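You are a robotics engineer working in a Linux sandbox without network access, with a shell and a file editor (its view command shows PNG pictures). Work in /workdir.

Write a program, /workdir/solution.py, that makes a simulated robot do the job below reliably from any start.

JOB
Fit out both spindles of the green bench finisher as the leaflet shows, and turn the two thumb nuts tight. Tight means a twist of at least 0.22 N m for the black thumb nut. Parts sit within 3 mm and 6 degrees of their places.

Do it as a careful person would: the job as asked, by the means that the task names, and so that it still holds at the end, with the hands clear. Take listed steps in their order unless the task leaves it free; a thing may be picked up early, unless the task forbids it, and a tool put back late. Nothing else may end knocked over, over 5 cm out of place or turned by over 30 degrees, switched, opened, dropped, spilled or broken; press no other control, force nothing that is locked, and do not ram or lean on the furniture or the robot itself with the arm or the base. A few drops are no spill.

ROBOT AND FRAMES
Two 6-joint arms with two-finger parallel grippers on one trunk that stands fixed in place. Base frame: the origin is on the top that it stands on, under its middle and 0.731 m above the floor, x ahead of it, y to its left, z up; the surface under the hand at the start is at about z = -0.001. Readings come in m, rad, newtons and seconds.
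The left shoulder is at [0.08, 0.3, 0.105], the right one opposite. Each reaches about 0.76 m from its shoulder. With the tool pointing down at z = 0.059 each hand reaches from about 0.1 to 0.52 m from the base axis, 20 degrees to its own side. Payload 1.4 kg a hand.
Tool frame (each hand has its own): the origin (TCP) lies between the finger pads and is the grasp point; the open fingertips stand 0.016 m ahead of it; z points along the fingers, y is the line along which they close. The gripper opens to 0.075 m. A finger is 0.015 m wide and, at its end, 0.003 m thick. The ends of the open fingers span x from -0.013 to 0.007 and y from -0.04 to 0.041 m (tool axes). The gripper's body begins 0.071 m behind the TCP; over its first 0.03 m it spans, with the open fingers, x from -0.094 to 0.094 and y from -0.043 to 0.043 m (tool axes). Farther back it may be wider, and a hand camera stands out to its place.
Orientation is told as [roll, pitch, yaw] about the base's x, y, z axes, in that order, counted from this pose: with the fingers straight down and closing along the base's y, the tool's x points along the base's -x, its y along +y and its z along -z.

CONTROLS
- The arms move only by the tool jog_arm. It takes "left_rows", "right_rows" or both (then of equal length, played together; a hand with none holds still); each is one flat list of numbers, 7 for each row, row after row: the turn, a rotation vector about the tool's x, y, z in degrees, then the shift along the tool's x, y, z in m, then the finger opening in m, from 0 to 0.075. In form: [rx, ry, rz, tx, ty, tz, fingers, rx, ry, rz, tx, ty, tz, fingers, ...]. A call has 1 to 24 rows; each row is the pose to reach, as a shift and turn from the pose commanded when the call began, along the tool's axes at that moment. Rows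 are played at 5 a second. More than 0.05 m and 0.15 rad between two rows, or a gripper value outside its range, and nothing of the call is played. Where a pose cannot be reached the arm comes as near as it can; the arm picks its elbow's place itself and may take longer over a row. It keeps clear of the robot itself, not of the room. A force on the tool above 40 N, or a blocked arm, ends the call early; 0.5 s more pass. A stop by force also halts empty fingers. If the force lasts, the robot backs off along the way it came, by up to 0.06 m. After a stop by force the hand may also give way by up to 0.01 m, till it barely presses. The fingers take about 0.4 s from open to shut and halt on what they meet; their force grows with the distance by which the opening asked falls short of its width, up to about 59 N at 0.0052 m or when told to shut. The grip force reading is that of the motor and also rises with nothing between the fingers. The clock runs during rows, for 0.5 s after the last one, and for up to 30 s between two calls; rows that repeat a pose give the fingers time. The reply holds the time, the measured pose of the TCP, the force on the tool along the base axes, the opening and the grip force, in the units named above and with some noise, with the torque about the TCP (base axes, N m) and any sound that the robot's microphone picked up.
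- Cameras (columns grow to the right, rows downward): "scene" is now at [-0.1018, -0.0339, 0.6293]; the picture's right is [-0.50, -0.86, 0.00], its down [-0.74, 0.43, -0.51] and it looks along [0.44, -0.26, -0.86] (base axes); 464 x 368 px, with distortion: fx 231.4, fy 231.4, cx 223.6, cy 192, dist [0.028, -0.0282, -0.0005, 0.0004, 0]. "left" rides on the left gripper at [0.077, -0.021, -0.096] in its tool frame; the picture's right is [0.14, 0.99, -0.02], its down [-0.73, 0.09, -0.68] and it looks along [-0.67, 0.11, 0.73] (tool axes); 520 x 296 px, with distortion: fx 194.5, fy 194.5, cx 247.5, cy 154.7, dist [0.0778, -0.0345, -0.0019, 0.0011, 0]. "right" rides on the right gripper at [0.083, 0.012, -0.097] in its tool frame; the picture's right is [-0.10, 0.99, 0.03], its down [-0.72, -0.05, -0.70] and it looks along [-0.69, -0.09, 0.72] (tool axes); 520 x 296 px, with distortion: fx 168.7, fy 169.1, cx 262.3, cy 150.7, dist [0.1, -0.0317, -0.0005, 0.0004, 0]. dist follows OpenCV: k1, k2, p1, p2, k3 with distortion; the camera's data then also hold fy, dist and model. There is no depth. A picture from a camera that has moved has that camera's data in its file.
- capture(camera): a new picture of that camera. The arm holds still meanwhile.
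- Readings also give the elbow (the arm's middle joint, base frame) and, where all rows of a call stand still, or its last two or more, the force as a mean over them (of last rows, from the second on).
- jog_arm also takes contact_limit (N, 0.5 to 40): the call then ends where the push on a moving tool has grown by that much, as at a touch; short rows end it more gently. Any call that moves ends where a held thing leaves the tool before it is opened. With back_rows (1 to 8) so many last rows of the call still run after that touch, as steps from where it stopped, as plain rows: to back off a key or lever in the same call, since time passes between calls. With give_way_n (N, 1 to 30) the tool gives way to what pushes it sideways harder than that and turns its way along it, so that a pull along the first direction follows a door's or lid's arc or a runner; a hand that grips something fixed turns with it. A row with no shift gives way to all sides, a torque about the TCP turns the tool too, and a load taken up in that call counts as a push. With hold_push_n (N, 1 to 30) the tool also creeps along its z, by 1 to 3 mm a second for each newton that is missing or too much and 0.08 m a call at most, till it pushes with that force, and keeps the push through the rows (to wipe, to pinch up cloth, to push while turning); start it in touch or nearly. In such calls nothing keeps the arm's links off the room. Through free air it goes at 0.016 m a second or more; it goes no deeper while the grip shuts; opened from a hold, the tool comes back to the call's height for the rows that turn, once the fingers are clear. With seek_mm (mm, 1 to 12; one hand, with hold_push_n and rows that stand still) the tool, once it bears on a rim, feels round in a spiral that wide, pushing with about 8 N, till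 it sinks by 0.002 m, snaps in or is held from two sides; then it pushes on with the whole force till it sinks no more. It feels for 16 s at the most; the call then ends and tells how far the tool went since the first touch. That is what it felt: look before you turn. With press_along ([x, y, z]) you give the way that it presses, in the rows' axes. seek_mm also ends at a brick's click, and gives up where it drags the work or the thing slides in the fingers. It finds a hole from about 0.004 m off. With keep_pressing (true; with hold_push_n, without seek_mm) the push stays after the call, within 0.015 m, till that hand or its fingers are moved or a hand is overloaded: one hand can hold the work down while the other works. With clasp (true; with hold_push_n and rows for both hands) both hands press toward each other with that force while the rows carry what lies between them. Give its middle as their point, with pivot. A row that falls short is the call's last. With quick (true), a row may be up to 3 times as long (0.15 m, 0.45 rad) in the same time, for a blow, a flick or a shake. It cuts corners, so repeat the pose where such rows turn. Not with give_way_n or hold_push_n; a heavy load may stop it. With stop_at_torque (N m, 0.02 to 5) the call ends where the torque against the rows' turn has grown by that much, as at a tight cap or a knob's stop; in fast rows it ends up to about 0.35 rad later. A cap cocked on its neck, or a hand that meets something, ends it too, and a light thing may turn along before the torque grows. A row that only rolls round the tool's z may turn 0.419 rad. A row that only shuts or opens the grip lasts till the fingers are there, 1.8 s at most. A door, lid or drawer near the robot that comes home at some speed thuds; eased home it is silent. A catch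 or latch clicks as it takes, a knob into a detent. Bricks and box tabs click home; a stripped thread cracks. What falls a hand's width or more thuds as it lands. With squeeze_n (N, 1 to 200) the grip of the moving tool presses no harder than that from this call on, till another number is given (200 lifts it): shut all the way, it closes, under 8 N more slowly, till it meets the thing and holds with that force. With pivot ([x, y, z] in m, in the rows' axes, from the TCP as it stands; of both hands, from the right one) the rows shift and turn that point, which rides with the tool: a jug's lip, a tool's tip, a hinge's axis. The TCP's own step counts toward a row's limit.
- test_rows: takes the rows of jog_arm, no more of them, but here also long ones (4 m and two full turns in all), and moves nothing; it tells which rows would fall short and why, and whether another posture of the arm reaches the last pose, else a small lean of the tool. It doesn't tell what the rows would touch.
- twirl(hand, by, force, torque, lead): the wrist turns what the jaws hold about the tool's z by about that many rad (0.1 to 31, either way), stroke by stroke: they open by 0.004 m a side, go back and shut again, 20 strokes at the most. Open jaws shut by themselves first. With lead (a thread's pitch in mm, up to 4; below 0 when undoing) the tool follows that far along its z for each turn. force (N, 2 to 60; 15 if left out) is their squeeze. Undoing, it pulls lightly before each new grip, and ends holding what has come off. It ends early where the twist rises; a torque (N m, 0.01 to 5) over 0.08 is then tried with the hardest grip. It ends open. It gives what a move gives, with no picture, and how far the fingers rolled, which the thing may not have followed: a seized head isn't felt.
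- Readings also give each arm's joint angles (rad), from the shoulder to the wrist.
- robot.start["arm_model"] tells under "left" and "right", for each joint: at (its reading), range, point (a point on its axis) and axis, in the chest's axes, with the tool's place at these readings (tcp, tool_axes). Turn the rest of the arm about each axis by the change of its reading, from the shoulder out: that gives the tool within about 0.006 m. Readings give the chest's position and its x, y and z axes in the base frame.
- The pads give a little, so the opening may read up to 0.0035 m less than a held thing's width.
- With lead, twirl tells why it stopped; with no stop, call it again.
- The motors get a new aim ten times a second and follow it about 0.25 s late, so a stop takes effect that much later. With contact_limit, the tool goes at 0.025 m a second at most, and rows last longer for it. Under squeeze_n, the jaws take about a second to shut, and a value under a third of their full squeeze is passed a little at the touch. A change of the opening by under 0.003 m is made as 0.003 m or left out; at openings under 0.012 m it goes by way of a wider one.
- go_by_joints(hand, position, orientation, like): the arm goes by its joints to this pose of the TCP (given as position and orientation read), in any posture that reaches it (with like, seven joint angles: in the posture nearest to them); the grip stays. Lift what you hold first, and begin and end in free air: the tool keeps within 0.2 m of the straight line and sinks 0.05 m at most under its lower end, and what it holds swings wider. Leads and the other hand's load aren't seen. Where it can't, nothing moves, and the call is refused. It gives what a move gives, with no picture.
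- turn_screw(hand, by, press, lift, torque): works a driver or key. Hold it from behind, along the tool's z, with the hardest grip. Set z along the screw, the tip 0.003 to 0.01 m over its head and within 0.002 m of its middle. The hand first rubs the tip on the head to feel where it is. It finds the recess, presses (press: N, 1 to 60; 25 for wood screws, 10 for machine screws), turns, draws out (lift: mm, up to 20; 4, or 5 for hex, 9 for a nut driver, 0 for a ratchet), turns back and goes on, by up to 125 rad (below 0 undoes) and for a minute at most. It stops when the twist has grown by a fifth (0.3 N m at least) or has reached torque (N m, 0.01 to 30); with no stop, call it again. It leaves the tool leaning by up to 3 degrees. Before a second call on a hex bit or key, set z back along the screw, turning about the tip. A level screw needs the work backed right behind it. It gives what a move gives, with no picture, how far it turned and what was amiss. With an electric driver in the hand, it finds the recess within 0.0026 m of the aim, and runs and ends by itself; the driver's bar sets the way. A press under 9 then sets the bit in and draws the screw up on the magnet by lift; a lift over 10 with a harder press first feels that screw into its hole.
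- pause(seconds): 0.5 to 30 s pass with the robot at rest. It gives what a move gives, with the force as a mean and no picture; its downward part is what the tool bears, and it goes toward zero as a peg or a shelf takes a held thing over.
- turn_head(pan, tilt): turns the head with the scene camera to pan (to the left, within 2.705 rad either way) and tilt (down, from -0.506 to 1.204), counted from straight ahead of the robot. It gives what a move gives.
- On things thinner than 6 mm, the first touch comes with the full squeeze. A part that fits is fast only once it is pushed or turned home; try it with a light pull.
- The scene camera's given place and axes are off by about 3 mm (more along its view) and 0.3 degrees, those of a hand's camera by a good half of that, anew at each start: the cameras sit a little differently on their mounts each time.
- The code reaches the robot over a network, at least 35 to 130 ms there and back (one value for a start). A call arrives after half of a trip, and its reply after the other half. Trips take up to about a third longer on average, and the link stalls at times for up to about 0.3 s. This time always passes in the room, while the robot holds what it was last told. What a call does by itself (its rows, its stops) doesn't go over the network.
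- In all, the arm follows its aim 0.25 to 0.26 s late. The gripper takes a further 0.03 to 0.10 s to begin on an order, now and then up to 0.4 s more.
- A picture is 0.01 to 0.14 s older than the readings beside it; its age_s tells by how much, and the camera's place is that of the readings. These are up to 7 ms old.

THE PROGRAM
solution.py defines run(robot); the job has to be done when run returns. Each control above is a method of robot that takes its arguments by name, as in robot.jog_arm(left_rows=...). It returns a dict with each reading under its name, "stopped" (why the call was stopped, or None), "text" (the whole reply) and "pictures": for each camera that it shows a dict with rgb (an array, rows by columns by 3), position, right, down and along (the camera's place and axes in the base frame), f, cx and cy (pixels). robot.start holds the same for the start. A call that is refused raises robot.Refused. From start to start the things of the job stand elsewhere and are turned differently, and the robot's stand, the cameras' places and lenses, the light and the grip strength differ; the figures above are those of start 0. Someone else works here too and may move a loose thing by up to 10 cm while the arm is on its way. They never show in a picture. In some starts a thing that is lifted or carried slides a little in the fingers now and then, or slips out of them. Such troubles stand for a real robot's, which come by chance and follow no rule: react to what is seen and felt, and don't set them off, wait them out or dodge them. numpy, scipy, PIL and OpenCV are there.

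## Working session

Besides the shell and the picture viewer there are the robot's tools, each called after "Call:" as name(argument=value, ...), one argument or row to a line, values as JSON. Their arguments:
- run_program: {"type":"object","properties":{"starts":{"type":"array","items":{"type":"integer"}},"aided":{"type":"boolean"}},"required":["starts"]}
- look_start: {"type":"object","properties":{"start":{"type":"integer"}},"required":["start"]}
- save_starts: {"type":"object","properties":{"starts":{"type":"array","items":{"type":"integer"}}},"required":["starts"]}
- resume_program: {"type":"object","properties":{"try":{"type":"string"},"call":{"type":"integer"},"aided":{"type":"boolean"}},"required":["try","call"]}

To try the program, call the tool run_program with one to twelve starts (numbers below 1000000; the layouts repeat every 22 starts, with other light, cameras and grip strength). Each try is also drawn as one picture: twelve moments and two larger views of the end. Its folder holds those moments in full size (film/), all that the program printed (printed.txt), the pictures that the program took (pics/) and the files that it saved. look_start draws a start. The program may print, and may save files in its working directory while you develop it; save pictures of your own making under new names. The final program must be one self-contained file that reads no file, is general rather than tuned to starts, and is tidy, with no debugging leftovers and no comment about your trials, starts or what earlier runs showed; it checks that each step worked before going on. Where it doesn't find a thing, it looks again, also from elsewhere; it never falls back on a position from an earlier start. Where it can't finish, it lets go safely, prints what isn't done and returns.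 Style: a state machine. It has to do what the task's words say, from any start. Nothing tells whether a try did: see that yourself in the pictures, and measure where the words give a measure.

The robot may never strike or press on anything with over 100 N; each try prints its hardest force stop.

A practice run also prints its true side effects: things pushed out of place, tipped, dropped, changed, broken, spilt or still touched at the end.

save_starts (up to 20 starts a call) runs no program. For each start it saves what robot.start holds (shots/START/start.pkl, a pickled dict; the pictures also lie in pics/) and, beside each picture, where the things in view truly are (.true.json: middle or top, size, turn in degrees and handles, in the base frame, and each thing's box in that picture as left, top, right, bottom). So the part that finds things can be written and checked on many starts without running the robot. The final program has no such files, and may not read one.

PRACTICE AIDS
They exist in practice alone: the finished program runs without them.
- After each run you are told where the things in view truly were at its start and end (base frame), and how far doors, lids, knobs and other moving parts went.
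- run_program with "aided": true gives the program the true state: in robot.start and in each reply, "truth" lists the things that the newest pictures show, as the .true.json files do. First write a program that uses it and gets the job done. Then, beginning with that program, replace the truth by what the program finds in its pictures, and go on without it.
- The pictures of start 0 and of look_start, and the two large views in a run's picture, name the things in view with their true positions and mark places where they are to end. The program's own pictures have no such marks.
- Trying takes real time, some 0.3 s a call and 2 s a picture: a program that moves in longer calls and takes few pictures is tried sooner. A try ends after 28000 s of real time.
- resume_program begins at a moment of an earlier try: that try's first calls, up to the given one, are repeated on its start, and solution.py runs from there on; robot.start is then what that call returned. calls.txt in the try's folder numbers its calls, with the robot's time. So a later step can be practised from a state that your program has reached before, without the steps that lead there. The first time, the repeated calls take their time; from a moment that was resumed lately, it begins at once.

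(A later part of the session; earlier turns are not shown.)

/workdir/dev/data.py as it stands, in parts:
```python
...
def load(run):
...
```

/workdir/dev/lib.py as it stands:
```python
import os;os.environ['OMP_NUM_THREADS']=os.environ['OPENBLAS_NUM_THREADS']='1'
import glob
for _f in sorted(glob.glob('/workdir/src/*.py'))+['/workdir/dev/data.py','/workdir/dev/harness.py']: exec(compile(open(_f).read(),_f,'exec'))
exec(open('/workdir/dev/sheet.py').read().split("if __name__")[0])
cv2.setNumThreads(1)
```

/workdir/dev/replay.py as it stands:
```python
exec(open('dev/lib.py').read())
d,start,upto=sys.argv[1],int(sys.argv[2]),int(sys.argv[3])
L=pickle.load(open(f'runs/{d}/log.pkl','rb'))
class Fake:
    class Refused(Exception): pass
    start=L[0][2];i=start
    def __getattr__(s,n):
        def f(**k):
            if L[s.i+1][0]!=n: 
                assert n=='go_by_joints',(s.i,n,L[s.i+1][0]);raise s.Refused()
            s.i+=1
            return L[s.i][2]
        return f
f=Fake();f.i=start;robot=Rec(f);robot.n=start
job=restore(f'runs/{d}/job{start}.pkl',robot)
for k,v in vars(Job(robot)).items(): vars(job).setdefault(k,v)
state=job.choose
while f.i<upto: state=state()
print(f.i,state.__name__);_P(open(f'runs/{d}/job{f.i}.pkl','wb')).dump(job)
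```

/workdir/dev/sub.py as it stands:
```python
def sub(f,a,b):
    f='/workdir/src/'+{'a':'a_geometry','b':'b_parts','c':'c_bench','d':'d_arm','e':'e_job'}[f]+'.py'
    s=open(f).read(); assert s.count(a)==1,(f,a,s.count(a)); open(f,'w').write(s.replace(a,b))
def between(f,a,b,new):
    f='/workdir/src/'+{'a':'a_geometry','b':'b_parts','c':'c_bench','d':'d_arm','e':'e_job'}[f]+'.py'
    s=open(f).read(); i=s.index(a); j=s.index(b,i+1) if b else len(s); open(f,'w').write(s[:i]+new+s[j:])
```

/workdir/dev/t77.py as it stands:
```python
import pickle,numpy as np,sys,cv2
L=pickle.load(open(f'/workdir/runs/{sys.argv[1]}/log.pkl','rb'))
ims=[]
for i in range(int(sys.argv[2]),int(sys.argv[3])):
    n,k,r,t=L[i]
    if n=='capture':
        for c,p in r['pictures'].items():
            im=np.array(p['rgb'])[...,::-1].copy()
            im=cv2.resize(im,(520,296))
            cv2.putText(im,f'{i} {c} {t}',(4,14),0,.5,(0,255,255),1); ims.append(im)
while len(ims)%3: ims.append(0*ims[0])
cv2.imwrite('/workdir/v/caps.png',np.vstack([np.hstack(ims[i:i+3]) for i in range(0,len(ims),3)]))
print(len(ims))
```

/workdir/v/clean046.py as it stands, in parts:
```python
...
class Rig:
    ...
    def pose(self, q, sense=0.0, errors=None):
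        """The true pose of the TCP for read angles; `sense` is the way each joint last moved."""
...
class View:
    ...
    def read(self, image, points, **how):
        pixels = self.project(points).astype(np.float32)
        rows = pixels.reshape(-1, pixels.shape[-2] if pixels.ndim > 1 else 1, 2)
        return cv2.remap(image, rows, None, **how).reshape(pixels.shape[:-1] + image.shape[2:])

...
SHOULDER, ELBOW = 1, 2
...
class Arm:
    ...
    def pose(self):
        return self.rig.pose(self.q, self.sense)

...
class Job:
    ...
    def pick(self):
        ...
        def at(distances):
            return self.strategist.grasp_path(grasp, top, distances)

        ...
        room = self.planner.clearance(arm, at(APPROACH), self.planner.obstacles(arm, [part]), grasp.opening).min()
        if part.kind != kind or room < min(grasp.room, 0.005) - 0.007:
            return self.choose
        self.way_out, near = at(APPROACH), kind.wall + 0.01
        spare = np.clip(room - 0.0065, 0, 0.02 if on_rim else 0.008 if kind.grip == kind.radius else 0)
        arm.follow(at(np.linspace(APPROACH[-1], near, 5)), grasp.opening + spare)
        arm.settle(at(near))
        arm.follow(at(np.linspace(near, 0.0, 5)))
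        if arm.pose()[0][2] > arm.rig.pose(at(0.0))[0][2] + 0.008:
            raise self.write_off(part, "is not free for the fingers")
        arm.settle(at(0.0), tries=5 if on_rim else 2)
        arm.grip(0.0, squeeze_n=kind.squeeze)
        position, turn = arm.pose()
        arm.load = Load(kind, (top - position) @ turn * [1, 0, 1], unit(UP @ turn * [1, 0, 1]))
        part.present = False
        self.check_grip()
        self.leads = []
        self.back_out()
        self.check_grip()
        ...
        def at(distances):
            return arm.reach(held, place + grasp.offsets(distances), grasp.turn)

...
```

Call:
run_program(
  starts=[6001,6002,6003,6004,6005,6006,6007,6008,6009,6010,6011],
)

```text
start 6001: the program ran to its end; ended at 1618 s after 898 calls; force stops 0; side effects: none; picture: runs/046_start6001/film.png
truly, at the start (base frame, m): steel flange middle [0.139, -0.509, -0.002], turned 178.0 degrees; red sanding drum middle [0.274, -0.092, 0.009], turned 62.0 degrees; blue spacer middle [0.591, -0.053, 0.0], turned 148.0 degrees; yellow sanding drum middle [0.173, -0.087, 0.007], turned 180.0 degrees; brass burnishing disc middle [0.184, -0.247, 0.001], turned -145.0 degrees; steel flange middle [0.423, -0.074, -0.002], turned -172.0 degrees; black round brush middle [0.281, -0.269, 0.011], turned -164.0 degrees; white felt mop middle [0.155, -0.625, 0.003], turned -76.0 degrees; blue spacer middle [0.176, -0.359, 0.0], turned -103.0 degrees; brown round brush middle [0.313, -0.562, 0.011], turned -129.0 degrees; steel flange middle [0.453, -0.621, -0.002], turned -28.0 degrees; black thumb nut middle [0.387, -0.147, 0.002], turned 30.0 degrees; black thumb nut middle [0.562, -0.632, 0.002], turned 60.0 degrees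; pink heel cup middle [0.414, 0.249, 0.018], turned 5.0 degrees; pink buckle strap middle [0.427, 0.166, 0.024], turned 5.0 degrees; right black outsole middle [0.251, 0.253, 0.011], turned -1.0 degrees
truly, at the end (base frame, m): red sanding drum middle [0.381, -0.277, 0.077], turned 23.0 degrees; blue spacer middle [0.382, -0.277, 0.144], turned 112.0 degrees; yellow sanding drum middle [0.381, -0.277, 0.122], turned -51.0 degrees; blue spacer middle [0.393, -0.42, 0.125], turned -41.0 degrees; brass burnishing disc middle [0.381, -0.277, 0.159], turned -157.0 degrees; steel flange middle [0.382, -0.277, 0.172], turned 45.0 degrees; steel flange middle [0.393, -0.42, 0.173], turned -63.0 degrees; black round brush middle [0.393, -0.42, 0.079], turned -177.0 degrees; white felt mop middle [0.393, -0.421, 0.107], turned -20.0 degrees; blue spacer middle [0.382, -0.277, 0.1], turned 71.0 degrees; brown round brush middle [0.393, -0.42, 0.15], turned 153.0 degrees; black thumb nut middle [0.382, -0.277, 0.186], turned -172.0 degrees; black thumb nut middle [0.393, -0.421, 0.187], turned 159.0 degrees; right black outsole middle [0.251, 0.253, 0.011], turned -1.0 degrees; pink heel cup middle [0.414, 0.249, 0.018], turned 5.0 degrees; right cork midsole middle [0.287, 0.144, -0.001], turned 7.0 degrees
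left; 0; None; !452 pick: brass disc is not in the fingers

start 6002: the program ran to its end; ended at 1457 s after 795 calls; force stops 0; side effects: none; picture: runs/046_start6002/film.png
truly, at the start (base frame, m): steel flange middle [0.477, -0.141, -0.003], turned 118.0 degrees; red sanding drum middle [0.273, -0.266, 0.008], turned 166.0 degrees; blue spacer middle [0.228, -0.199, -0.001], turned -173.0 degrees; yellow sanding drum middle [0.524, -0.056, 0.006], turned 64.0 degrees; blue spacer middle [0.561, -0.69, -0.001], turned 25.0 degrees; brass burnishing disc middle [0.174, -0.355, 0.0], turned 92.0 degrees; steel flange middle [0.313, -0.133, -0.003], turned -88.0 degrees; steel flange middle [0.468, -0.299, -0.003], turned -76.0 degrees; black round brush middle [0.339, -0.585, 0.01], turned -76.0 degrees; white felt mop middle [0.155, -0.604, 0.002], turned -12.0 degrees; blue spacer middle [0.141, -0.053, -0.001], turned 116.0 degrees; brown round brush middle [0.228, -0.468, 0.01], turned -16.0 degrees; steel flange middle [0.443, -0.638, -0.003], turned 20.0 degrees; black thumb nut middle [0.142, -0.236, 0.001], turned 61.0 degrees; black thumb nut middle [0.104, -0.469, 0.001], turned -44.0 degrees; right black outsole middle [0.353, 0.247, 0.01], turned -9.0 degrees
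truly, at the end (base frame, m): red sanding drum middle [0.382, -0.306, 0.075], turned 172.0 degrees; blue spacer middle [0.382, -0.306, 0.098], turned 173.0 degrees; yellow sanding drum middle [0.382, -0.307, 0.12], turned -57.0 degrees; blue spacer middle [0.382, -0.307, 0.141], turned -45.0 degrees; brass burnishing disc middle [0.382, -0.307, 0.156], turned -78.0 degrees; steel flange middle [0.372, -0.449, 0.17], turned 82.0 degrees; black round brush middle [0.372, -0.449, 0.077], turned -55.0 degrees; white felt mop middle [0.372, -0.449, 0.105], turned 40.0 degrees; blue spacer middle [0.371, -0.449, 0.122], turned 18.0 degrees; brown round brush middle [0.371, -0.449, 0.147], turned 6.0 degrees; steel flange middle [0.382, -0.306, 0.169], turned -9.0 degrees; black thumb nut middle [0.371, -0.449, 0.184], turned 145.0 degrees; black thumb nut middle [0.383, -0.307, 0.183], turned -131.0 degrees; right black outsole middle [0.353, 0.247, 0.01], turned -9.0 degrees; right cork midsole middle [0.337, 0.129, -0.001], turned -5.0 degrees; left black outsole middle [0.374, 0.595, 0.01], turned -5.0 degrees
left; 0; None; !275 pick: yellow drum does not lie where it seemed to

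start 6003: the program ran to its end; ended at 1812 s after 995 calls; force stops 0; side effects: none; picture: runs/046_start6003/film.png
truly, at the start (base frame, m): steel flange middle [0.261, -0.125, -0.002], turned 119.0 degrees; red sanding drum middle [0.295, -0.218, 0.01], turned 117.0 degrees; blue spacer middle [0.525, 0.045, 0.001], turned -128.0 degrees; yellow sanding drum middle [0.252, -0.413, 0.007], turned 170.0 degrees; blue spacer middle [0.38, -0.005, 0.001], turned 13.0 degrees; brass burnishing disc middle [0.342, -0.532, 0.001], turned 22.0 degrees; steel flange middle [0.606, 0.01, -0.002], turned 94.0 degrees; steel flange middle [0.568, -0.487, -0.002], turned 63.0 degrees; black round brush middle [0.363, -0.432, 0.012], turned -18.0 degrees; white felt mop middle [0.182, -0.102, 0.003], turned -71.0 degrees; blue spacer middle [0.143, -0.016, 0.001], turned 1.0 degrees; brown round brush middle [0.275, -0.326, 0.012], turned -74.0 degrees; black thumb nut middle [0.182, -0.297, 0.002], turned -160.0 degrees; black thumb nut middle [0.18, -0.499, 0.002], turned -67.0 degrees; pink buckle strap middle [0.463, 0.267, 0.023], turned 1.0 degrees; pink heel cup middle [0.456, 0.347, 0.018], turned 1.0 degrees
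truly, at the end (base frame, m): steel flange middle [0.39, -0.169, 0.059], turned 165.0 degrees; red sanding drum middle [0.389, -0.169, 0.081], turned 115.0 degrees; blue spacer middle [0.39, -0.169, 0.151], turned -111.0 degrees; yellow sanding drum middle [0.39, -0.168, 0.128], turned -48.0 degrees; blue spacer middle [0.389, -0.169, 0.106], turned -4.0 degrees; brass burnishing disc middle [0.39, -0.169, 0.167], turned -134.0 degrees; steel flange middle [0.39, -0.169, 0.181], turned -136.0 degrees; steel flange middle [0.392, -0.32, 0.182], turned 54.0 degrees; black round brush middle [0.392, -0.32, 0.083], turned -7.0 degrees; white felt mop middle [0.392, -0.321, 0.113], turned -121.0 degrees; blue spacer middle [0.392, -0.32, 0.131], turned -70.0 degrees; brown round brush middle [0.392, -0.321, 0.158], turned -60.0 degrees; steel flange middle [0.392, -0.321, 0.059], turned 129.0 degrees; black thumb nut middle [0.39, -0.169, 0.196], turned -42.0 degrees; black thumb nut middle [0.392, -0.32, 0.197], turned -62.0 degrees; right black outsole middle [0.287, 0.383, 0.011], turned -1.0 degrees
left; 0; None; !510 pick: flange is not free for the fingers; !513 search: left arm was short of its aim; !535 pick: flange is not free for the fingers; !538 search: left arm was short of its aim

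start 6004: the program ran to its end; ended at 1465 s after 795 calls; force stops 0; side effects: none; picture: runs/046_start6004/film.png
truly, at the start (base frame, m): steel flange middle [0.546, -0.499, -0.002], turned -35.0 degrees; red sanding drum middle [0.189, -0.078, 0.009], turned -140.0 degrees; blue spacer middle [0.231, -0.516, 0.0], turned 177.0 degrees; yellow sanding drum middle [0.268, -0.229, 0.007], turned -100.0 degrees; blue spacer middle [0.217, -0.016, 0.0], turned 31.0 degrees; brass burnishing disc middle [0.457, -0.452, 0.001], turned -171.0 degrees; steel flange middle [0.338, 0.046, -0.002], turned -153.0 degrees; steel flange middle [0.494, -0.332, -0.002], turned 133.0 degrees; black round brush middle [0.188, -0.236, 0.011], turned -132.0 degrees; white felt mop middle [0.496, 0.008, 0.003], turned -26.0 degrees; blue spacer middle [0.414, -0.095, 0.0], turned -113.0 degrees; brown round brush middle [0.348, -0.443, 0.011], turned -65.0 degrees; steel flange middle [0.177, -0.4, -0.002], turned 3.0 degrees; black thumb nut middle [0.487, -0.122, 0.002], turned 112.0 degrees; black thumb nut middle [0.268, -0.057, 0.002], turned -70.0 degrees; pink heel cup middle [0.475, 0.325, 0.017], turned -1.0 degrees
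truly, at the end (base frame, m): steel flange middle [0.391, -0.191, 0.168], turned 9.0 degrees; red sanding drum middle [0.391, -0.192, 0.075], turned 66.0 degrees; yellow sanding drum middle [0.391, -0.191, 0.119], turned -109.0 degrees; blue spacer middle [0.391, -0.191, 0.098], turned 30.0 degrees; brass burnishing disc middle [0.39, -0.191, 0.155], turned -136.0 degrees; steel flange middle [0.388, -0.332, 0.169], turned -175.0 degrees; black round brush middle [0.388, -0.333, 0.077], turned 155.0 degrees; white felt mop middle [0.388, -0.332, 0.104], turned 44.0 degrees; blue spacer middle [0.39, -0.191, 0.14], turned -99.0 degrees; brown round brush middle [0.388, -0.332, 0.146], turned -42.0 degrees; black thumb nut middle [0.388, -0.332, 0.182], turned 18.0 degrees; black thumb nut middle [0.391, -0.191, 0.181], turned -53.0 degrees; right black outsole middle [0.337, 0.358, 0.012], turned -18.0 degrees; right cork midsole middle [0.319, 0.242, 0.0], turned -1.0 degrees; pink heel cup middle [0.475, 0.325, 0.017], turned -1.0 degrees; pink buckle strap middle [0.479, 0.246, 0.022], turned -1.0 degrees
left; 0; None

start 6005: the program ran to its end; ended at 1694 s after 898 calls; force stops 0; side effects: none; picture: runs/046_start6005/film.png
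truly, at the start (base frame, m): steel flange middle [0.525, -0.029, 0.003], turned 66.0 degrees; red sanding drum middle [0.167, -0.32, 0.015], turned 171.0 degrees; blue spacer middle [0.294, -0.195, 0.006], turned 127.0 degrees; yellow sanding drum middle [0.221, -0.209, 0.013], turned 91.0 degrees; brass burnishing disc middle [0.298, -0.261, 0.007], turned -142.0 degrees; steel flange middle [0.323, -0.093, 0.003], turned 106.0 degrees; steel flange middle [0.233, -0.372, 0.003], turned 102.0 degrees; black round brush middle [0.308, -0.432, 0.017], turned 10.0 degrees; white felt mop middle [0.328, -0.524, 0.009], turned -94.0 degrees; blue spacer middle [0.138, -0.548, 0.006], turned 145.0 degrees; brown round brush middle [0.436, -0.555, 0.017], turned -125.0 degrees; steel flange middle [0.299, -0.609, 0.003], turned -88.0 degrees; black thumb nut middle [0.47, -0.069, 0.008], turned -154.0 degrees; black thumb nut middle [0.61, -0.578, 0.008], turned 98.0 degrees; pink heel cup middle [0.458, 0.283, 0.022], turned 5.0 degrees; pink buckle strap middle [0.47, 0.205, 0.027], turned 5.0 degrees
truly, at the end (base frame, m): steel flange middle [0.437, -0.386, 0.191], turned 23.0 degrees; red sanding drum middle [0.425, -0.232, 0.088], turned 3.0 degrees; blue spacer middle [0.425, -0.233, 0.159], turned 125.0 degrees; yellow sanding drum middle [0.425, -0.232, 0.136], turned -124.0 degrees; blue spacer middle [0.425, -0.233, 0.113], turned -71.0 degrees; brass burnishing disc middle [0.424, -0.232, 0.176], turned -152.0 degrees; steel flange middle [0.425, -0.232, 0.066], turned 75.0 degrees; black round brush middle [0.437, -0.387, 0.09], turned 18.0 degrees; white felt mop middle [0.438, -0.386, 0.12], turned -67.0 degrees; blue spacer middle [0.437, -0.386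, 0.139], turned -161.0 degrees; brown round brush middle [0.437, -0.386, 0.166], turned 5.0 degrees; steel flange middle [0.425, -0.232, 0.19], turned -26.0 degrees; black thumb nut middle [0.425, -0.232, 0.205], turned -177.0 degrees; black thumb nut middle [0.437, -0.386, 0.206], turned 93.0 degrees; right black outsole middle [0.241, 0.301, 0.016], turned 10.0 degrees; right cork midsole middle [0.323, 0.184, 0.004], turned 3.0 degrees
left; 0; None; !145 pick: right arm was stopped in row 7 (right hand): the held thing left t; !355 pick: brown brush does not lie where it seemed to

start 6006: the program ran to its end; ended at 1483 s after 819 calls; force stops 0; side effects: none; picture: runs/046_start6006/film.png
truly, at the start (base frame, m): steel flange middle [0.498, -0.37, 0.004], turned 95.0 degrees; red sanding drum middle [0.245, -0.323, 0.015], turned 104.0 degrees; blue spacer middle [0.192, -0.134, 0.007], turned -72.0 degrees; yellow sanding drum middle [0.089, -0.099, 0.013], turned -36.0 degrees; blue spacer middle [0.146, 0.035, 0.007], turned 27.0 degrees; brass burnishing disc middle [0.363, -0.06, 0.007], turned 92.0 degrees; steel flange middle [0.452, 0.06, 0.004], turned -140.0 degrees; steel flange middle [0.32, 0.051, 0.004], turned 81.0 degrees; black round brush middle [0.293, -0.204, 0.017], turned -32.0 degrees; white felt mop middle [0.508, -0.001, 0.009], turned -24.0 degrees; blue spacer middle [0.508, -0.546, 0.007], turned 109.0 degrees; brown round brush middle [0.263, -0.504, 0.017], turned -115.0 degrees; steel flange middle [0.483, -0.429, 0.004], turned 96.0 degrees; black thumb nut middle [0.226, -0.015, 0.008], turned -64.0 degrees; black thumb nut middle [0.393, -0.458, 0.008], turned 162.0 degrees; pink buckle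 strap middle [0.438, 0.248, 0.032], turned 4.0 degrees
truly, at the end (base frame, m): red sanding drum middle [0.391, -0.197, 0.081], turned 135.0 degrees; blue spacer middle [0.392, -0.198, 0.103], turned 42.0 degrees; yellow sanding drum middle [0.392, -0.198, 0.124], turned 83.0 degrees; blue spacer middle [0.402, -0.337, 0.127], turned 131.0 degrees; brass burnishing disc middle [0.391, -0.197, 0.16], turned -131.0 degrees; steel flange middle [0.402, -0.337, 0.173], turned 157.0 degrees; steel flange middle [0.391, -0.198, 0.173], turned -22.0 degrees; black round brush middle [0.401, -0.336, 0.083], turned -51.0 degrees; white felt mop middle [0.402, -0.337, 0.11], turned 18.0 degrees; blue spacer middle [0.391, -0.198, 0.145], turned 163.0 degrees; brown round brush middle [0.402, -0.337, 0.151], turned -70.0 degrees; black thumb nut middle [0.402, -0.337, 0.187], turned -105.0 degrees; black thumb nut middle [0.391, -0.198, 0.186], turned -109.0 degrees; right black outsole middle [0.262, 0.334, 0.019], turned 1.0 degrees; right cork midsole middle [0.279, 0.228, 0.006], turned 4.0 degrees; pink heel cup middle [0.426, 0.335, 0.026], turned 4.0 degrees
left; 0; None; !86 pick: flange is not in the fingers

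start 6007: the program ran to its end; ended at 1580 s after 855 calls; force stops 0; side effects: none; picture: runs/046_start6007/film.png
truly, at the start (base frame, m): steel flange middle [0.277, -0.009, -0.005], turned -19.0 degrees; red sanding drum middle [0.281, -0.443, 0.006], turned 119.0 degrees; blue spacer middle [0.28, 0.107, -0.002], turned 28.0 degrees; yellow sanding drum middle [0.222, -0.092, 0.004], turned -156.0 degrees; blue spacer middle [0.271, -0.152, -0.002], turned -49.0 degrees; brass burnishing disc middle [0.48, -0.381, -0.002], turned 25.0 degrees; steel flange middle [0.543, 0.044, -0.005], turned -10.0 degrees; black round brush middle [0.409, -0.004, 0.008], turned -161.0 degrees; white felt mop middle [0.396, 0.122, 0.0], turned -50.0 degrees; blue spacer middle [0.143, 0.098, -0.002], turned -37.0 degrees; brown round brush middle [0.269, -0.345, 0.008], turned -83.0 degrees; steel flange middle [0.463, -0.27, -0.005], turned 132.0 degrees; black thumb nut middle [0.149, -0.287, -0.001], turned -4.0 degrees; black thumb nut middle [0.449, -0.079, -0.001], turned -122.0 degrees; pink buckle strap middle [0.424, 0.295, 0.019], turned 5.0 degrees; pink heel cup middle [0.413, 0.371, 0.014], turned 5.0 degrees
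truly, at the end (base frame, m): red sanding drum middle [0.38, -0.151, 0.07], turned 76.0 degrees; blue spacer middle [0.381, -0.151, 0.133], turned -120.0 degrees; yellow sanding drum middle [0.381, -0.151, 0.113], turned 169.0 degrees; brass burnishing disc middle [0.381, -0.151, 0.148], turned -65.0 degrees; steel flange middle [0.381, -0.15, 0.16], turned 145.0 degrees; steel flange middle [0.392, -0.287, 0.161], turned 99.0 degrees; black round brush middle [0.392, -0.287, 0.072], turned -70.0 degrees; white felt mop middle [0.392, -0.287, 0.099], turned -110.0 degrees; blue spacer middle [0.381, -0.151, 0.093], turned 143.0 degrees; brown round brush middle [0.392, -0.287, 0.14], turned -53.0 degrees; black thumb nut middle [0.381, -0.151, 0.174], turned 20.0 degrees; black thumb nut middle [0.392, -0.287, 0.175], turned 33.0 degrees; right black outsole middle [0.257, 0.373, 0.009], turned 5.0 degrees; right cork midsole middle [0.265, 0.275, -0.002], turned 5.0 degrees; pink heel cup middle [0.413, 0.371, 0.014], turned 5.0 degrees; pink buckle strap middle [0.424, 0.295, 0.019], turned 5.0 degrees
left; 0; None; !438 carry: right arm was stopped in row 10 (right hand): the held thing left

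start 6008: the program ran to its end; ended at 1714 s after 919 calls; force stops 0; side effects: none; picture: runs/046_start6008/film.png
truly, at the start (base frame, m): steel flange middle [0.231, -0.221, 0.004], turned 104.0 degrees; red sanding drum middle [0.202, -0.052, 0.015], turned -54.0 degrees; blue spacer middle [0.463, 0.099, 0.007], turned 80.0 degrees; yellow sanding drum middle [0.321, -0.034, 0.013], turned -79.0 degrees; blue spacer middle [0.155, -0.509, 0.007], turned -125.0 degrees; brass burnishing disc middle [0.389, 0.027, 0.007], turned 48.0 degrees; steel flange middle [0.426, -0.185, 0.004], turned 173.0 degrees; steel flange middle [0.117, -0.448, 0.004], turned -61.0 degrees; black round brush middle [0.18, -0.275, 0.017], turned -55.0 degrees; white felt mop middle [0.213, 0.074, 0.009], turned 163.0 degrees; blue spacer middle [0.456, -0.47, 0.007], turned -129.0 degrees; brown round brush middle [0.348, -0.377, 0.017], turned 66.0 degrees; black thumb nut middle [0.092, -0.152, 0.008], turned 62.0 degrees; black thumb nut middle [0.305, 0.016, 0.008], turned -171.0 degrees; pink buckle strap middle [0.382, 0.307, 0.032], turned 4.0 degrees; pink flower strap middle [0.39, 0.211, 0.026], turned 4.0 degrees
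truly, at the end (base frame, m): steel flange middle [0.337, -0.138, 0.172], turned -125.0 degrees; red sanding drum middle [0.336, -0.139, 0.081], turned -14.0 degrees; blue spacer middle [0.337, -0.139, 0.145], turned -168.0 degrees; yellow sanding drum middle [0.337, -0.139, 0.124], turned -43.0 degrees; blue spacer middle [0.336, -0.139, 0.103], turned -42.0 degrees; brass burnishing disc middle [0.336, -0.139, 0.16], turned 140.0 degrees; steel flange middle [0.348, -0.277, 0.173], turned -56.0 degrees; black round brush middle [0.347, -0.278, 0.083], turned -111.0 degrees; white felt mop middle [0.348, -0.277, 0.11], turned 79.0 degrees; brown round brush middle [0.348, -0.277, 0.151], turned 77.0 degrees; black thumb nut middle [0.337, -0.139, 0.186], turned -98.0 degrees; black thumb nut middle [0.348, -0.277, 0.187], turned 171.0 degrees; right black outsole middle [0.224, 0.403, 0.018], turned 8.0 degrees; right cork midsole middle [0.261, 0.284, 0.006], turned 28.0 degrees; pink buckle strap middle [0.382, 0.307, 0.032], turned 4.0 degrees; pink heel cup middle [0.37, 0.395, 0.027], turned 4.0 degrees
left; 0; None

start 6009: the program ran to its end; ended at 1552 s after 848 calls; force stops 0; side effects: none; picture: runs/046_start6009/film.png
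truly, at the start (base frame, m): steel flange middle [0.542, -0.074, -0.002], turned 123.0 degrees; red sanding drum middle [0.296, -0.157, 0.01], turned -130.0 degrees; blue spacer middle [0.174, -0.243, 0.001], turned -34.0 degrees; yellow sanding drum middle [0.32, -0.27, 0.008], turned 36.0 degrees; blue spacer middle [0.403, 0.002, 0.001], turned -178.0 degrees; brass burnishing disc middle [0.381, -0.091, 0.001], turned -158.0 degrees; steel flange middle [0.486, -0.187, -0.002], turned 46.0 degrees; steel flange middle [0.251, -0.211, -0.002], turned -163.0 degrees; black round brush middle [0.292, -0.435, 0.012], turned 50.0 degrees; white felt mop middle [0.279, -0.605, 0.004], turned -50.0 degrees; blue spacer middle [0.518, -0.5, 0.001], turned -63.0 degrees; brown round brush middle [0.379, -0.596, 0.012], turned -104.0 degrees; steel flange middle [0.511, -0.613, -0.002], turned -77.0 degrees; black thumb nut middle [0.181, -0.095, 0.003], turned 74.0 degrees; black thumb nut middle [0.142, -0.428, 0.003], turned -58.0 degrees; pink heel cup middle [0.432, 0.249, 0.018], turned 5.0 degrees
truly, at the end (base frame, m): steel flange middle [0.414, -0.423, 0.183], turned -77.0 degrees; red sanding drum middle [0.401, -0.271, 0.082], turned -95.0 degrees; blue spacer middle [0.401, -0.272, 0.106], turned 19.0 degrees; yellow sanding drum middle [0.401, -0.271, 0.129], turned 19.0 degrees; blue spacer middle [0.414, -0.423, 0.132], turned 112.0 degrees; brass burnishing disc middle [0.401, -0.272, 0.168], turned -80.0 degrees; black round brush middle [0.415, -0.422, 0.084], turned -68.0 degrees; white felt mop middle [0.414, -0.423, 0.113], turned -161.0 degrees; blue spacer middle [0.401, -0.271, 0.152], turned -160.0 degrees; brown round brush middle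 [0.414, -0.423, 0.158], turned -81.0 degrees; steel flange middle [0.401, -0.272, 0.182], turned -16.0 degrees; black thumb nut middle [0.401, -0.271, 0.196], turned -150.0 degrees; black thumb nut middle [0.414, -0.423, 0.197], turned 28.0 degrees; right black outsole middle [0.24, 0.24, 0.01], turned 19.0 degrees; pink heel cup middle [0.432, 0.249, 0.018], turned 5.0 degrees; right cork midsole middle [0.285, 0.147, 0.0], turned 5.0 degrees
left; 0; None; !121 carry: right arm was stopped in row 16 (right hand): the held thing left ; !191 pick: mop does not lie where it seemed to

start 6010: the program ran to its end; ended at 1471 s after 794 calls; force stops 0; side effects: none; picture: runs/046_start6010/film.png
truly, at the start (base frame, m): steel flange middle [0.181, -0.233, 0.002], turned -155.0 degrees; red sanding drum middle [0.384, -0.101, 0.013], turned 71.0 degrees; blue spacer middle [0.593, -0.027, 0.005], turned -51.0 degrees; yellow sanding drum middle [0.392, -0.011, 0.011], turned 73.0 degrees; blue spacer middle [0.294, -0.061, 0.005], turned -165.0 degrees; brass burnishing disc middle [0.523, -0.032, 0.005], turned -166.0 degrees; steel flange middle [0.474, -0.106, 0.002], turned -78.0 degrees; black round brush middle [0.438, -0.53, 0.014], turned 60.0 degrees; white felt mop middle [0.136, -0.56, 0.007], turned 48.0 degrees; brown round brush middle [0.226, -0.344, 0.014], turned -71.0 degrees; black thumb nut middle [0.273, -0.166, 0.006], turned 96.0 degrees; pink heel cup middle [0.48, 0.296, 0.024], turned 1.0 degrees; pink buckle strap middle [0.487, 0.209, 0.03], turned 1.0 degrees; right black outsole middle [0.285, 0.305, 0.015], turned -5.0 degrees; right cork midsole middle [0.327, 0.199, 0.004], turned 1.0 degrees; pink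 flower strap middle [0.488, 0.114, 0.024], turned 1.0 degrees
truly, at the end (base frame, m): steel flange middle [0.415, -0.37, 0.167], turned -132.0 degrees; red sanding drum middle [0.413, -0.234, 0.077], turned 52.0 degrees; blue spacer middle [0.416, -0.37, 0.121], turned 46.0 degrees; yellow sanding drum middle [0.413, -0.234, 0.119], turned -89.0 degrees; blue spacer middle [0.413, -0.234, 0.099], turned 160.0 degrees; brass burnishing disc middle [0.414, -0.234, 0.154], turned -173.0 degrees; steel flange middle [0.413, -0.234, 0.166], turned -88.0 degrees; black round brush middle [0.415, -0.37, 0.079], turned 85.0 degrees; white felt mop middle [0.416, -0.371, 0.105], turned 118.0 degrees; blue spacer middle [0.413, -0.234, 0.139], turned 121.0 degrees; brown round brush middle [0.416, -0.37, 0.145], turned -89.0 degrees; black thumb nut middle [0.414, -0.234, 0.179], turned -172.0 degrees; black thumb nut middle [0.416, -0.37, 0.18], turned 23.0 degrees; right black outsole middle [0.285, 0.305, 0.015], turned -5.0 degrees; right cork midsole middle [0.327, 0.199, 0.004], turned 1.0 degrees; pink heel cup middle [0.48, 0.296, 0.024], turned 1.0 degrees
left; 0; None

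start 6011: the program ran to its end; ended at 1604 s after 885 calls; force stops 0; side effects: none; picture: runs/046_start6011/film.png
truly, at the start (base frame, m): steel flange middle [0.204, -0.492, 0.004], turned -22.0 degrees; red sanding drum middle [0.076, -0.462, 0.015], turned 143.0 degrees; blue spacer middle [0.159, -0.614, 0.007], turned 35.0 degrees; yellow sanding drum middle [0.275, -0.207, 0.013], turned 172.0 degrees; blue spacer middle [0.158, -0.166, 0.007], turned -173.0 degrees; brass burnishing disc middle [0.162, -0.302, 0.007], turned 136.0 degrees; steel flange middle [0.439, -0.254, 0.004], turned 28.0 degrees; steel flange middle [0.384, -0.136, 0.004], turned 112.0 degrees; white felt mop middle [0.452, -0.059, 0.009], turned 166.0 degrees; blue spacer middle [0.086, -0.138, 0.007], turned 4.0 degrees; brown round brush middle [0.286, -0.666, 0.018], turned 89.0 degrees; steel flange middle [0.419, -0.578, 0.004], turned 173.0 degrees; black thumb nut middle [0.434, -0.366, 0.008], turned -56.0 degrees; black thumb nut middle [0.257, -0.078, 0.008], turned 113.0 degrees; pink heel cup middle [0.448, 0.207, 0.026], turned -2.0 degrees; right black outsole middle [0.283, 0.231, 0.017], turned -5.0 degrees
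truly, at the end (base frame, m): red sanding drum middle [0.356, -0.312, 0.086], turned 7.0 degrees; blue spacer middle [0.356, -0.312, 0.11], turned 107.0 degrees; yellow sanding drum middle [0.357, -0.312, 0.132], turned 147.0 degrees; blue spacer middle [0.356, -0.312, 0.154], turned -40.0 degrees; brass burnishing disc middle [0.356, -0.312, 0.17], turned -49.0 degrees; steel flange middle [0.352, -0.46, 0.185], turned -3.0 degrees; black round brush middle [0.351, -0.462, 0.088], turned 9.0 degrees; white felt mop middle [0.351, -0.461, 0.117], turned -2.0 degrees; blue spacer middle [0.352, -0.462, 0.135], turned -81.0 degrees; brown round brush middle [0.351, -0.461, 0.161], turned 121.0 degrees; steel flange middle [0.356, -0.312, 0.184], turned 86.0 degrees; black thumb nut middle [0.356, -0.312, 0.198], turned 3.0 degrees; black thumb nut middle [0.351, -0.461, 0.199], turned -20.0 degrees; right black outsole middle [0.283, 0.231, 0.017], turned -5.0 degrees; left black outsole middle [0.306, 0.585, 0.017], turned -2.0 degrees; pink heel cup middle [0.448, 0.207, 0.026], turned -2.0 degrees
left; 0; None; !198 pick: red drum is not in the fingers; !462 pick: right arm was short of its aim; !472 pick: right arm was short of its aim
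```

```bash
cd /workdir; grep -n -B4 -A3 "TROUBLE 5[13][05]" runs/046_start6003/out.txt | cut -c1-150; sed -n '/TROUBLE 538/,+8p' runs/046_start6003/out.txt | cut -c1-150; cat > dev/t85.py <<'EOF'
import pickle,numpy as np,sys
np.set_printoptions(precision=2,suppress=True,linewidth=200)
L=pickle.load(open(f'/workdir/runs/{sys.argv[1]}/log.pkl','rb'))
for i in range(int(sys.argv[2]),int(sys.argv[3])):
    n,k,r,t=L[i]
    if n in('jog_arm','go_by_joints'):
        h=k.get('hand') or ('left' if 'left_rows' in k else 'right')
        print(i,t,r['_fn'][-4:-2],(np.array(r[h+'_position'])*1e3).round(),round(r[h+'_width']*1e3),r[h+'_ft_force'],r[h+'_joint angles'],[x[:150] for x in r['text'].split('\n') if not x.startswith(('left','right','clock','chest','head'))])
    elif n!='test_rows' or 'every' not in r['text']: print(i,n,r['text'][:150] if n=='test_rows' else '')
EOF
python3 dev/t85.py 046_start6003 503 516; grep -B4 -A3 "TROUBLE 4[67]2" runs/046_start6011/out.txt | cut -c1-150;  python3 dev/t85.py 046_start6011 458 464; python3 dev/t77.py 046_start6003 503 533
```

```text
84-   on 0.79 0.0 [-0.4 -0.4 -0. ]
85-@ 487 plan flange [604.   11.9] left 0.8 18.91
86-@ 501 plan flange [603.2  12.4] left 0.8 18.61
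87-  spot 0.69 [ 0.8 -2.1  0. ]
88:TROUBLE 510 Trouble in pick: the flange is not free for the fingers
89-@ 511 TROUBLE 513 Trouble in search: the left arm was short of its aim
90-@ 514 @ 522 plan flange [602.   12.6] left 0.8 18.72
91-  spot 0.71 [ 1.4 -1.6 -0. ]
92:TROUBLE 535 Trouble in pick: the flange is not free for the fingers
93-@ 536 TROUBLE 538 Trouble in search: the left arm was short of its aim
94-@ 539 @ 546 plan flange [602.3  13.5] left 0.8 16.78
95-  spot 0.61 [ 0.8 -7.6 -0. ]
@ 536 TROUBLE 538 Trouble in search: the left arm was short of its aim
@ 539 @ 546 plan flange [602.3  13.5] left 0.8 16.78
  spot 0.61 [ 0.8 -7.6 -0. ]
  grip 38.1 39.98 [2.9 1.9 1.4]
@ 569 plan flange [360. -35.] right -0.5 16.28
  spot 0.85 [0.2 0.2 0. ]
  grip 39.2 39.98 [-1.2  0.1  0.1]
  load 0.78 [ 0.7 -0.   8.4] [-0.1 -1.7 12.6]
   try [-0.3 -0.3 -0. ] [-0.8  0.2 -0. ] [ 2.9 -0.5 -6.1] 20.93 
503 capture 
504 pick ['pick', 'follow'] [596.  31.  32.] 61 [-12.4, 5.1, -0.6] [0.34, 1.093, 0.0, 0.658, 0.848, 0.934, -0.75] []
505 pick ['settle', 'nudge'] [602.  29.  32.] 61 [-3.5, 1.3, 0.6] [0.34, 1.115, 0.0, 0.62, 0.845, 0.934, -0.75] []
506 pick ['settle', 'nudge'] [598.  30.  25.] 61 [-13.2, 4.2, -1.6] [0.34, 1.133, 0.0, 0.6, 0.876, 0.934, -0.75] []
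507 pick ['settle', 'nudge'] [604.  28.  58.] 61 [-1.9, 0.8, -0.4] [0.34, 1.126, 0.0, 0.508, 0.927, 0.934, -0.75] []
508 pick ['settle', 'nudge'] [589.  33.  16.] 61 [5.9, 1.0, 1.0] [0.34, 1.126, 0.0, 0.642, 0.885, 0.934, -0.749] []
509 pick ['settle', 'nudge'] [600.  30.  35.] 61 [-6.9, 2.3, -1.6] [0.34, 1.121, 0.0, 0.597, 0.874, 0.934, -0.749] []
510 pick ['pick', 'follow'] [607.  15.  23.] 61 [-12.1, 4.1, -0.9] [0.361, 1.187, 0.0, 0.524, 0.85, 0.942, -0.726] []
511 recover ['back_out', 'follow'] [588.  68.  51.] 61 [12.1, -4.6, 0.3] [0.278, 1.028, 0.0, 0.691, 0.955, 0.901, -0.82] []
512 search ['travel', 'follow'] [297. 204. 512.] 61 [-0.7, -1.0, 0.6] [0.22, -0.206, 0.0, 0.712, 1.309, 1.19, -0.497] []
513 search ['travel', 'follow'] [215. 244. 516.] 61 [0.6, 0.4, 4.0] [0.316, -0.449, 0.0, 0.796, 1.367, 1.504, -0.136] []
514 recover ['run', 'drive'] [215. 243. 516.] 61 [0.0, -1.0, -0.1] [0.333, -0.447, 0.0, 0.796, 1.367, 1.513, -0.136] []
515 search ['travel', 'follow'] [240. 360. 258.] 61 [0.3, -0.2, 1.3] [-0.3, -0.419, 0.0, 1.613, 1.47, 1.592, -0.002] []
  load 0.71 [ 1.8 -0.   5.4] [-0.4 -2.8  4.5]
   try [ 0.5 -0.4  0. ] [ 1.  -0.2  0. ] [ 2.4 -0.5 -8.7] 24.06 
   on 0.53 0.03 [ 1.5 -1.   0. ]
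@ 454 plan brass disc [ 158.9 -302.1] right -0.41 5.07
TROUBLE 462 Trouble in pick: the right arm was short of its aim
@ 463 plan brass disc [ 158.9 -302.1] right -0.05 10.76
  spot 0.89 [-0.3 -0.3  0. ]
TROUBLE 472 Trouble in pick: the right arm was short of its aim
@ 475 plan brass disc [ 158.8 -302.2] right -0.3 9.65
  spot 0.91 [ 0.3 -0.3 -0. ]
  grip 43.8 44.6 [-1.4  0.5 -0.3]
458 test_rows right hand would fall short: row 17, 18, 19 (row 17: the arm would meet the robot's body; short by 0.003 m and 0.07 rad; no clear posture reaches the 
459 test_rows right hand would fall short: row 18, 19 (row 18: the arm would meet the robot's body; short by 0.005 m and 0.052 rad; no clear posture reaches the las
460 test_rows right hand would fall short: row 18, 19 (row 18: the arm would meet the robot's body; short by 0.003 m and 0.052 rad; no clear posture reaches the las
462 pick ['travel', 'follow'] [ 159. -322.   87.] 67 [0.5, 0.8, 1.3] [-0.541, -0.248, 0.0, 2.285, 1.381, 1.466, 0.349] []
463 recover ['run', 'drive'] [ 160. -322.   87.] 67 [0.1, 0.6, -0.4] [-0.539, -0.248, 0.0, 2.285, 1.381, 1.464, 0.351] []
6
```

View /workdir/v/caps.png

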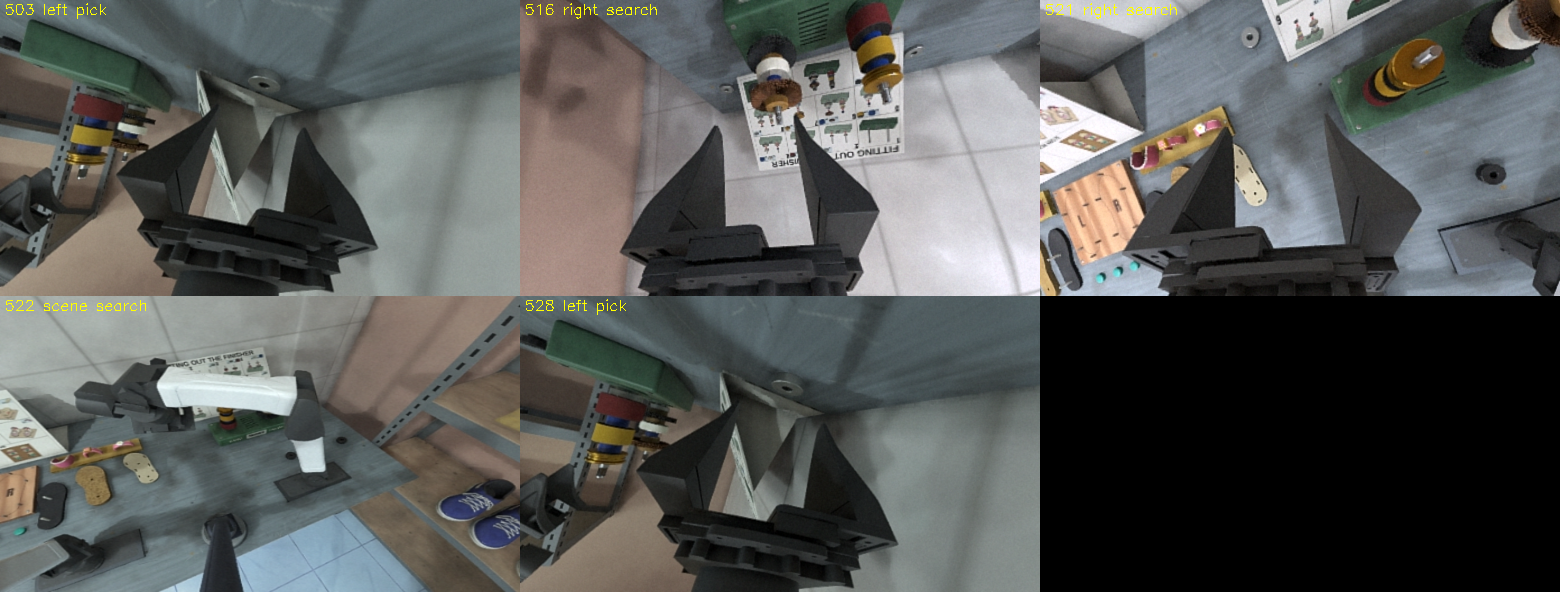

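```bash
cd /workdir; ls runs/046_start6003/*.pkl; sed -e 's/^state=job.choose/np.set_printoptions(precision=3);_p=Arm.play\ndef pl(s,aims,*a,**k):\n    r=_p(s,aims,*a,**k)\n    if s.hand=="left": print("PL",f.i,L[f.i][2]["_fn"][-4:-2],"aim",np.array(aims[-1]),"aim-q",((aims[-1]-s.q)*1e3).round().astype(int),s.aim_known)\n    return r\nArm.play=pl\nstate=job.choose/' -e '$d' dev/replay.py > dev/t86.py; J=$(ls runs/046_start6003/job*.pkl | sed 's/.*job//;s/.pkl//' | sort -n | head -1); timeout 550 python3 dev/t86.py 046_start6003 $J 510 2>&1 | grep "^PL\|Error"; grep -n go_by runs/046_start6003/calls.txt
```

```text
runs/046_start6003/job32.pkl
runs/046_start6003/job501.pkl
runs/046_start6003/job511.pkl
runs/046_start6003/job514.pkl
runs/046_start6003/job536.pkl
runs/046_start6003/job539.pkl
runs/046_start6003/job995.pkl
runs/046_start6003/kept.pkl
runs/046_start6003/log.pkl
PL 490 ['follow', 'command'] aim [-0.498 -0.142  1.472  1.626  0.587 -1.948] aim-q [ -6  12  12 -14  17 -22] True
PL 492 ['follow', 'command'] aim [-0.298  0.264  1.012  1.684  0.55  -1.963] aim-q [  7  15 -22  17 -16 -20] True
PL 495 ['follow', 'command'] aim [-0.725  0.372  0.955  1.594 -0.018  0.017] aim-q [ -8  20 -17 -16 -13  22] True
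PL 498 ['follow', 'command'] aim [-1.216 -0.018  1.323  1.562 -0.57   2.036] aim-q [ -9 -23  13 -17 -16  22] True
PL 500 ['follow', 'command'] aim [-0.761  0.344  0.909  1.697 -0.58   1.949] aim-q [  5  28 -28  19 -15 -17] True
PL 502 ['follow', 'command'] aim [-0.276  1.021  0.447  1.154  0.686  0.798] aim-q [  2  35 -30 -13  13 -20] True
PL 504 ['follow', 'command'] aim [-0.345  1.147  0.345  1.09   0.623  0.735] aim-q [ -5  52 -67  -1 -14 -15] True
PL 505 ['nudge', 'command'] aim [-0.345  1.172  0.319  1.129  0.623  0.735] aim-q [ -6  54 -55  40 -14 -15] True
PL 506 ['nudge', 'command'] aim [-0.345  1.178  0.311  1.149  0.623  0.735] aim-q [ -5  45 -49  32 -15 -14] True
PL 507 ['nudge', 'command'] aim [-0.345  1.111  0.311  1.149  0.623  0.735] aim-q [ -6 -17  51 -23 -15 -16] True
PL 508 ['nudge', 'command'] aim [-0.345  1.111  0.394  1.103  0.623  0.735] aim-q [ -5 -19   3 -29 -15 -15] True
PL 509 ['nudge', 'command'] aim [-0.345  1.111  0.354  1.089  0.623  0.735] aim-q [ -6 -19  18 -38 -14 -14] True
PL 510 ['follow', 'command'] aim [-0.367  1.217  0.266  1.085  0.612  0.712] aim-q [ -7  25  -6 -11 -17 -14] True
7:7 18.4 s go_by_joints
489:489 783.1 s go_by_joints
514:514 836.9 s go_by_joints
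517:517 841.5 s go_by_joints
525:525 866.2 s go_by_joints
539:539 894.6 s go_by_joints
542:542 898.7 s go_by_joints
548:548 912.5 s go_by_joints
571:571 954.6 s go_by_joints
818:818 1430.3 s go_by_joints
984:984 1795.7 s go_by_joints
```

```bash
cd /workdir; cat > dev/t87.py <<'EOF'
import pickle,numpy as np,glob
R=[]
for d in sorted(glob.glob('runs/03[6-9]_start*')+glob.glob('runs/04*_start*')):
    try: L=pickle.load(open(d+'/log.pkl','rb'))
    except Exception: continue
    cur=None
    for i,(n,k,r,t) in enumerate(L):
        if n=='capture' and t=='pick': cur=[d[5:8],d[-4:],i,[],[],None,None];R.append(cur)
        if n!='jog_arm' or cur is None: continue
        h='left' if 'left_rows' in k else 'right'
        if t!='pick' or 'grip' in r['_fn']: cur[5]=(h,t);cur=None;continue
        cur[3].append(r[h+'_joint angles'][3]-.245);cur[4].append(int(r[h+'_position'][2]*1e3));cur[6]=(np.array(r[h+'_position'][:2])*100).round().tolist()
R=[r for r in R if r[3]];R.sort(key=lambda r:r[3][-1]);print(len(R))
for r in R[:26]: print(*r[:3],round(r[3][-1],2),*r[4:])
EOF
python3 dev/t87.py
```

```text
1429
043 5005 529 0.22 [42, 30, 40, 36, 23, 31, 17, 19, 14] ('right', 'pick') [58.0, -2.0]
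046 6003 410 0.23 [32, 13, 10, 11] ('right', 'pick') [53.0, 3.0]
042 4021 399 0.25 [36, 39, 35, 28, 32, 30, 17, 12, 14] ('right', 'pick') [59.0, -5.0]
036 3018 440 0.26 [29, 29, 28, 26, 12, 12, 11] ('right', 'pick') [63.0, -57.0]
036 3014 232 0.27 [80] None [44.0, 3.0]
041 4001 428 0.28 [33, 33, 19, 28, 28, 29, 12, 12] ('right', 'pick') [53.0, 3.0]
041 4008 407 0.28 [30, 27, 22, 15, 14, 29, 12, 12, 10] ('right', 'pick') [63.0, -57.0]
043 5009 271 0.28 [60, 55, 57, 58, 47, 48, 26, 26, 27] ('left', 'pick') [62.0, 19.0]
046 6003 503 0.28 [31, 32, 25, 57, 15, 34, 22] ('left', 'recover') [61.0, 1.0]
044 5020 395 0.29 [34, 28, 28, 16, 13, 13] ('right', 'pick') [63.0, -57.0]
046 6003 528 0.29 [34, 31, 22, 16, 18, 23, 23] ('left', 'recover') [61.0, 1.0]
039 3004 466 0.3 [26, 11, 10, 10] ('left', 'pick') [59.0, 8.0]
042 4019 270 0.31 [58, 50, 56, 24, 29, 28] ('left', 'pick') [61.0, 19.0]
046 6003 551 0.31 [34, 31, 21, 24, 31, 22, 20, 12, 13] ('left', 'pick') [60.0, 2.0]
046 6010 343 0.34 [31, 29, 22, 22, 22, 22, 11, 11, 10] ('right', 'pick') [63.0, -57.0]
042 4008 383 0.34 [31, 27, 11, 9, 11, 21, 11, 11, 9] ('right', 'pick') [63.0, -57.0]
036 3018 290 0.34 [31, 31, 31, 23, 29, 15, 12, 10] ('right', 'pick') [59.0, -3.0]
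042 4016 529 0.35 [28, 29, 11, 12, 11] ('left', 'pick') [59.0, 9.0]
040 3023 482 0.36 [37, 41, 32, 32, 35, 23, 18, 18] ('right', 'pick') [56.0, -4.0]
043 5006 520 0.37 [29, 15, 14, 13] ('left', 'pick') [59.0, 9.0]
046 6010 236 0.39 [31, 32, 25, 27, 12, 10] ('right', 'pick') [59.0, -3.0]
037 3011 371 0.39 [36, 24, 33, 20, 20, 15] ('left', 'pick') [60.0, 1.0]
044 5013 637 0.39 [36, 36, 35, 24, 23, 28, 25, 21, 20] ('left', 'pick') [60.0, 2.0]
041 4008 302 0.43 [30, 32, 12, 11, 8] ('right', 'pick') [59.0, -4.0]
043 5003 487 0.43 [39, 40, 37, 25, 17] ('right', 'pick') [56.0, -4.0]
040 3020 335 0.44 [46, 38, 37, 42, 55, 45, 28, 27, 29] ('right', 'pick') [52.0, 9.0]
```

```bash
cd /workdir; cat > dev/e1.py <<'EOF'
exec(open('/workdir/dev/sub.py').read())
sub('e','''        if arm.pose()[0][2] > arm.rig.pose(at(0.0))[0][2] + 0.008:
''','''        stretched = arm.q[ELBOW] < 0.6
        if arm.pose()[0][2] > arm.rig.pose(at(0.0))[0][2] + (0.02 if stretched else 0.008):
''')
sub('e','tries=5 if on_rim else 2','tries=5 if on_rim else 3 if stretched else 2')
EOF
python3 dev/e1.py; python3 - <<'EOF'
import pickle,glob,re
for d in sorted(glob.glob('/workdir/runs/04[1-6]_start*')):
    L=pickle.load(open(d+'/log.pkl','rb'))
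    for i,(n,k,r,t) in enumerate(L):
        if n=='jog_arm' and 'out of reach' in r['text']:
            print(d[-13:],i,t,r['_fn'][-4],[x[:230] for x in r['text'].split('\n') if 'out of reach' in x])
EOF
```

```text
041_start4004 724 run_nut_down drive ["right hand out of reach, approached as far as the arm can: row 1 (row 1: the arm can't take that pose from this posture; short by 0.0 m and 0.052 rad)"]
041_start4007 801 run_nut_down drive ["right hand out of reach, approached as far as the arm can: row 1 (row 1: the arm can't take that pose from this posture; short by 0.0 m and 0.052 rad)"]
042_start4020 399 pick pick ["right hand out of reach, approached as far as the arm can: row 4 (row 4: the arm would meet the robot's body; short by 0.012 m and 0.0 rad)"]
042_start4021 948 run_nut_down drive ["right hand out of reach, approached as far as the arm can: row 1 (row 1: the arm can't take that pose from this posture; short by 0.0 m and 0.052 rad)"]
042_start4022 102 slide_down slide_down ["right hand out of reach, approached as far as the arm can: row 1 (row 1: the arm can't take that pose from this posture; short by 0.0 m and 0.052 rad)"]
043_start5004 444 pick pick ["right hand out of reach, approached as far as the arm can: row 1 (row 1: the arm would meet the robot's body; short by 0.003 m and 0.0 rad)"]
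043_start5005 177 pick pick ["right hand out of reach, approached as far as the arm can: row 1 (row 1: the arm would meet the robot's body; short by 0.003 m and 0.035 rad)"]
043_start5010 396 pick pick ["right hand out of reach, approached as far as the arm can: row 4 (row 4: the arm would meet the robot's body; short by 0.012 m and 0.0 rad)"]
044_start5013 682 slide_down slide_down ["right hand out of reach, approached as far as the arm can: row 1 (row 1: the arm can't take that pose from this posture; short by 0.0 m and 0.052 rad)"]
044_start5017 54 set_down set_down ["right hand out of reach, approached as far as the arm can: row 1 (row 1: the arm can't take that pose from this posture; short by 0.0 m and 0.052 rad)"]
044_start5017 473 pick pick ["right hand out of reach, approached as far as the arm can: row 3 (row 3: the arm would meet the robot's body; short by 0.014 m and 0.017 rad)"]
044_start5017 501 pick settle ["right hand out of reach, approached as far as the arm can: row 2 (row 2: the arm would meet the robot's body; short by 0.003 m and 0.017 rad)"]
044_start5019 822 run_nut_down drive ["right hand out of reach, approached as far as the arm can: row 1 (row 1: the arm can't take that pose from this posture; short by 0.0 m and 0.052 rad)"]
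046_start6003 513 search travel ["left hand out of reach, approached as far as the arm can: row 5 (row 5: the arm can't take that pose from this posture; short by 0.02 m and 0.087 rad)"]
046_start6003 538 search travel ['left hand out of reach, approached as far as the arm can: row 5 (row 5: joint 4 at its end (1 is at the shoulder); short by 0.009 m and 0.035 rad)']
046_start6011 462 pick travel ["right hand out of reach, approached as far as the arm can: row 16 (row 16: the arm would meet the robot's body; short by 0.003 m and 0.035 rad)"]
046_start6011 472 pick pick ["right hand out of reach, approached as far as the arm can: row 5 (row 5: the arm would meet the robot's body; short by 0.003 m and 0.0 rad)"]
```

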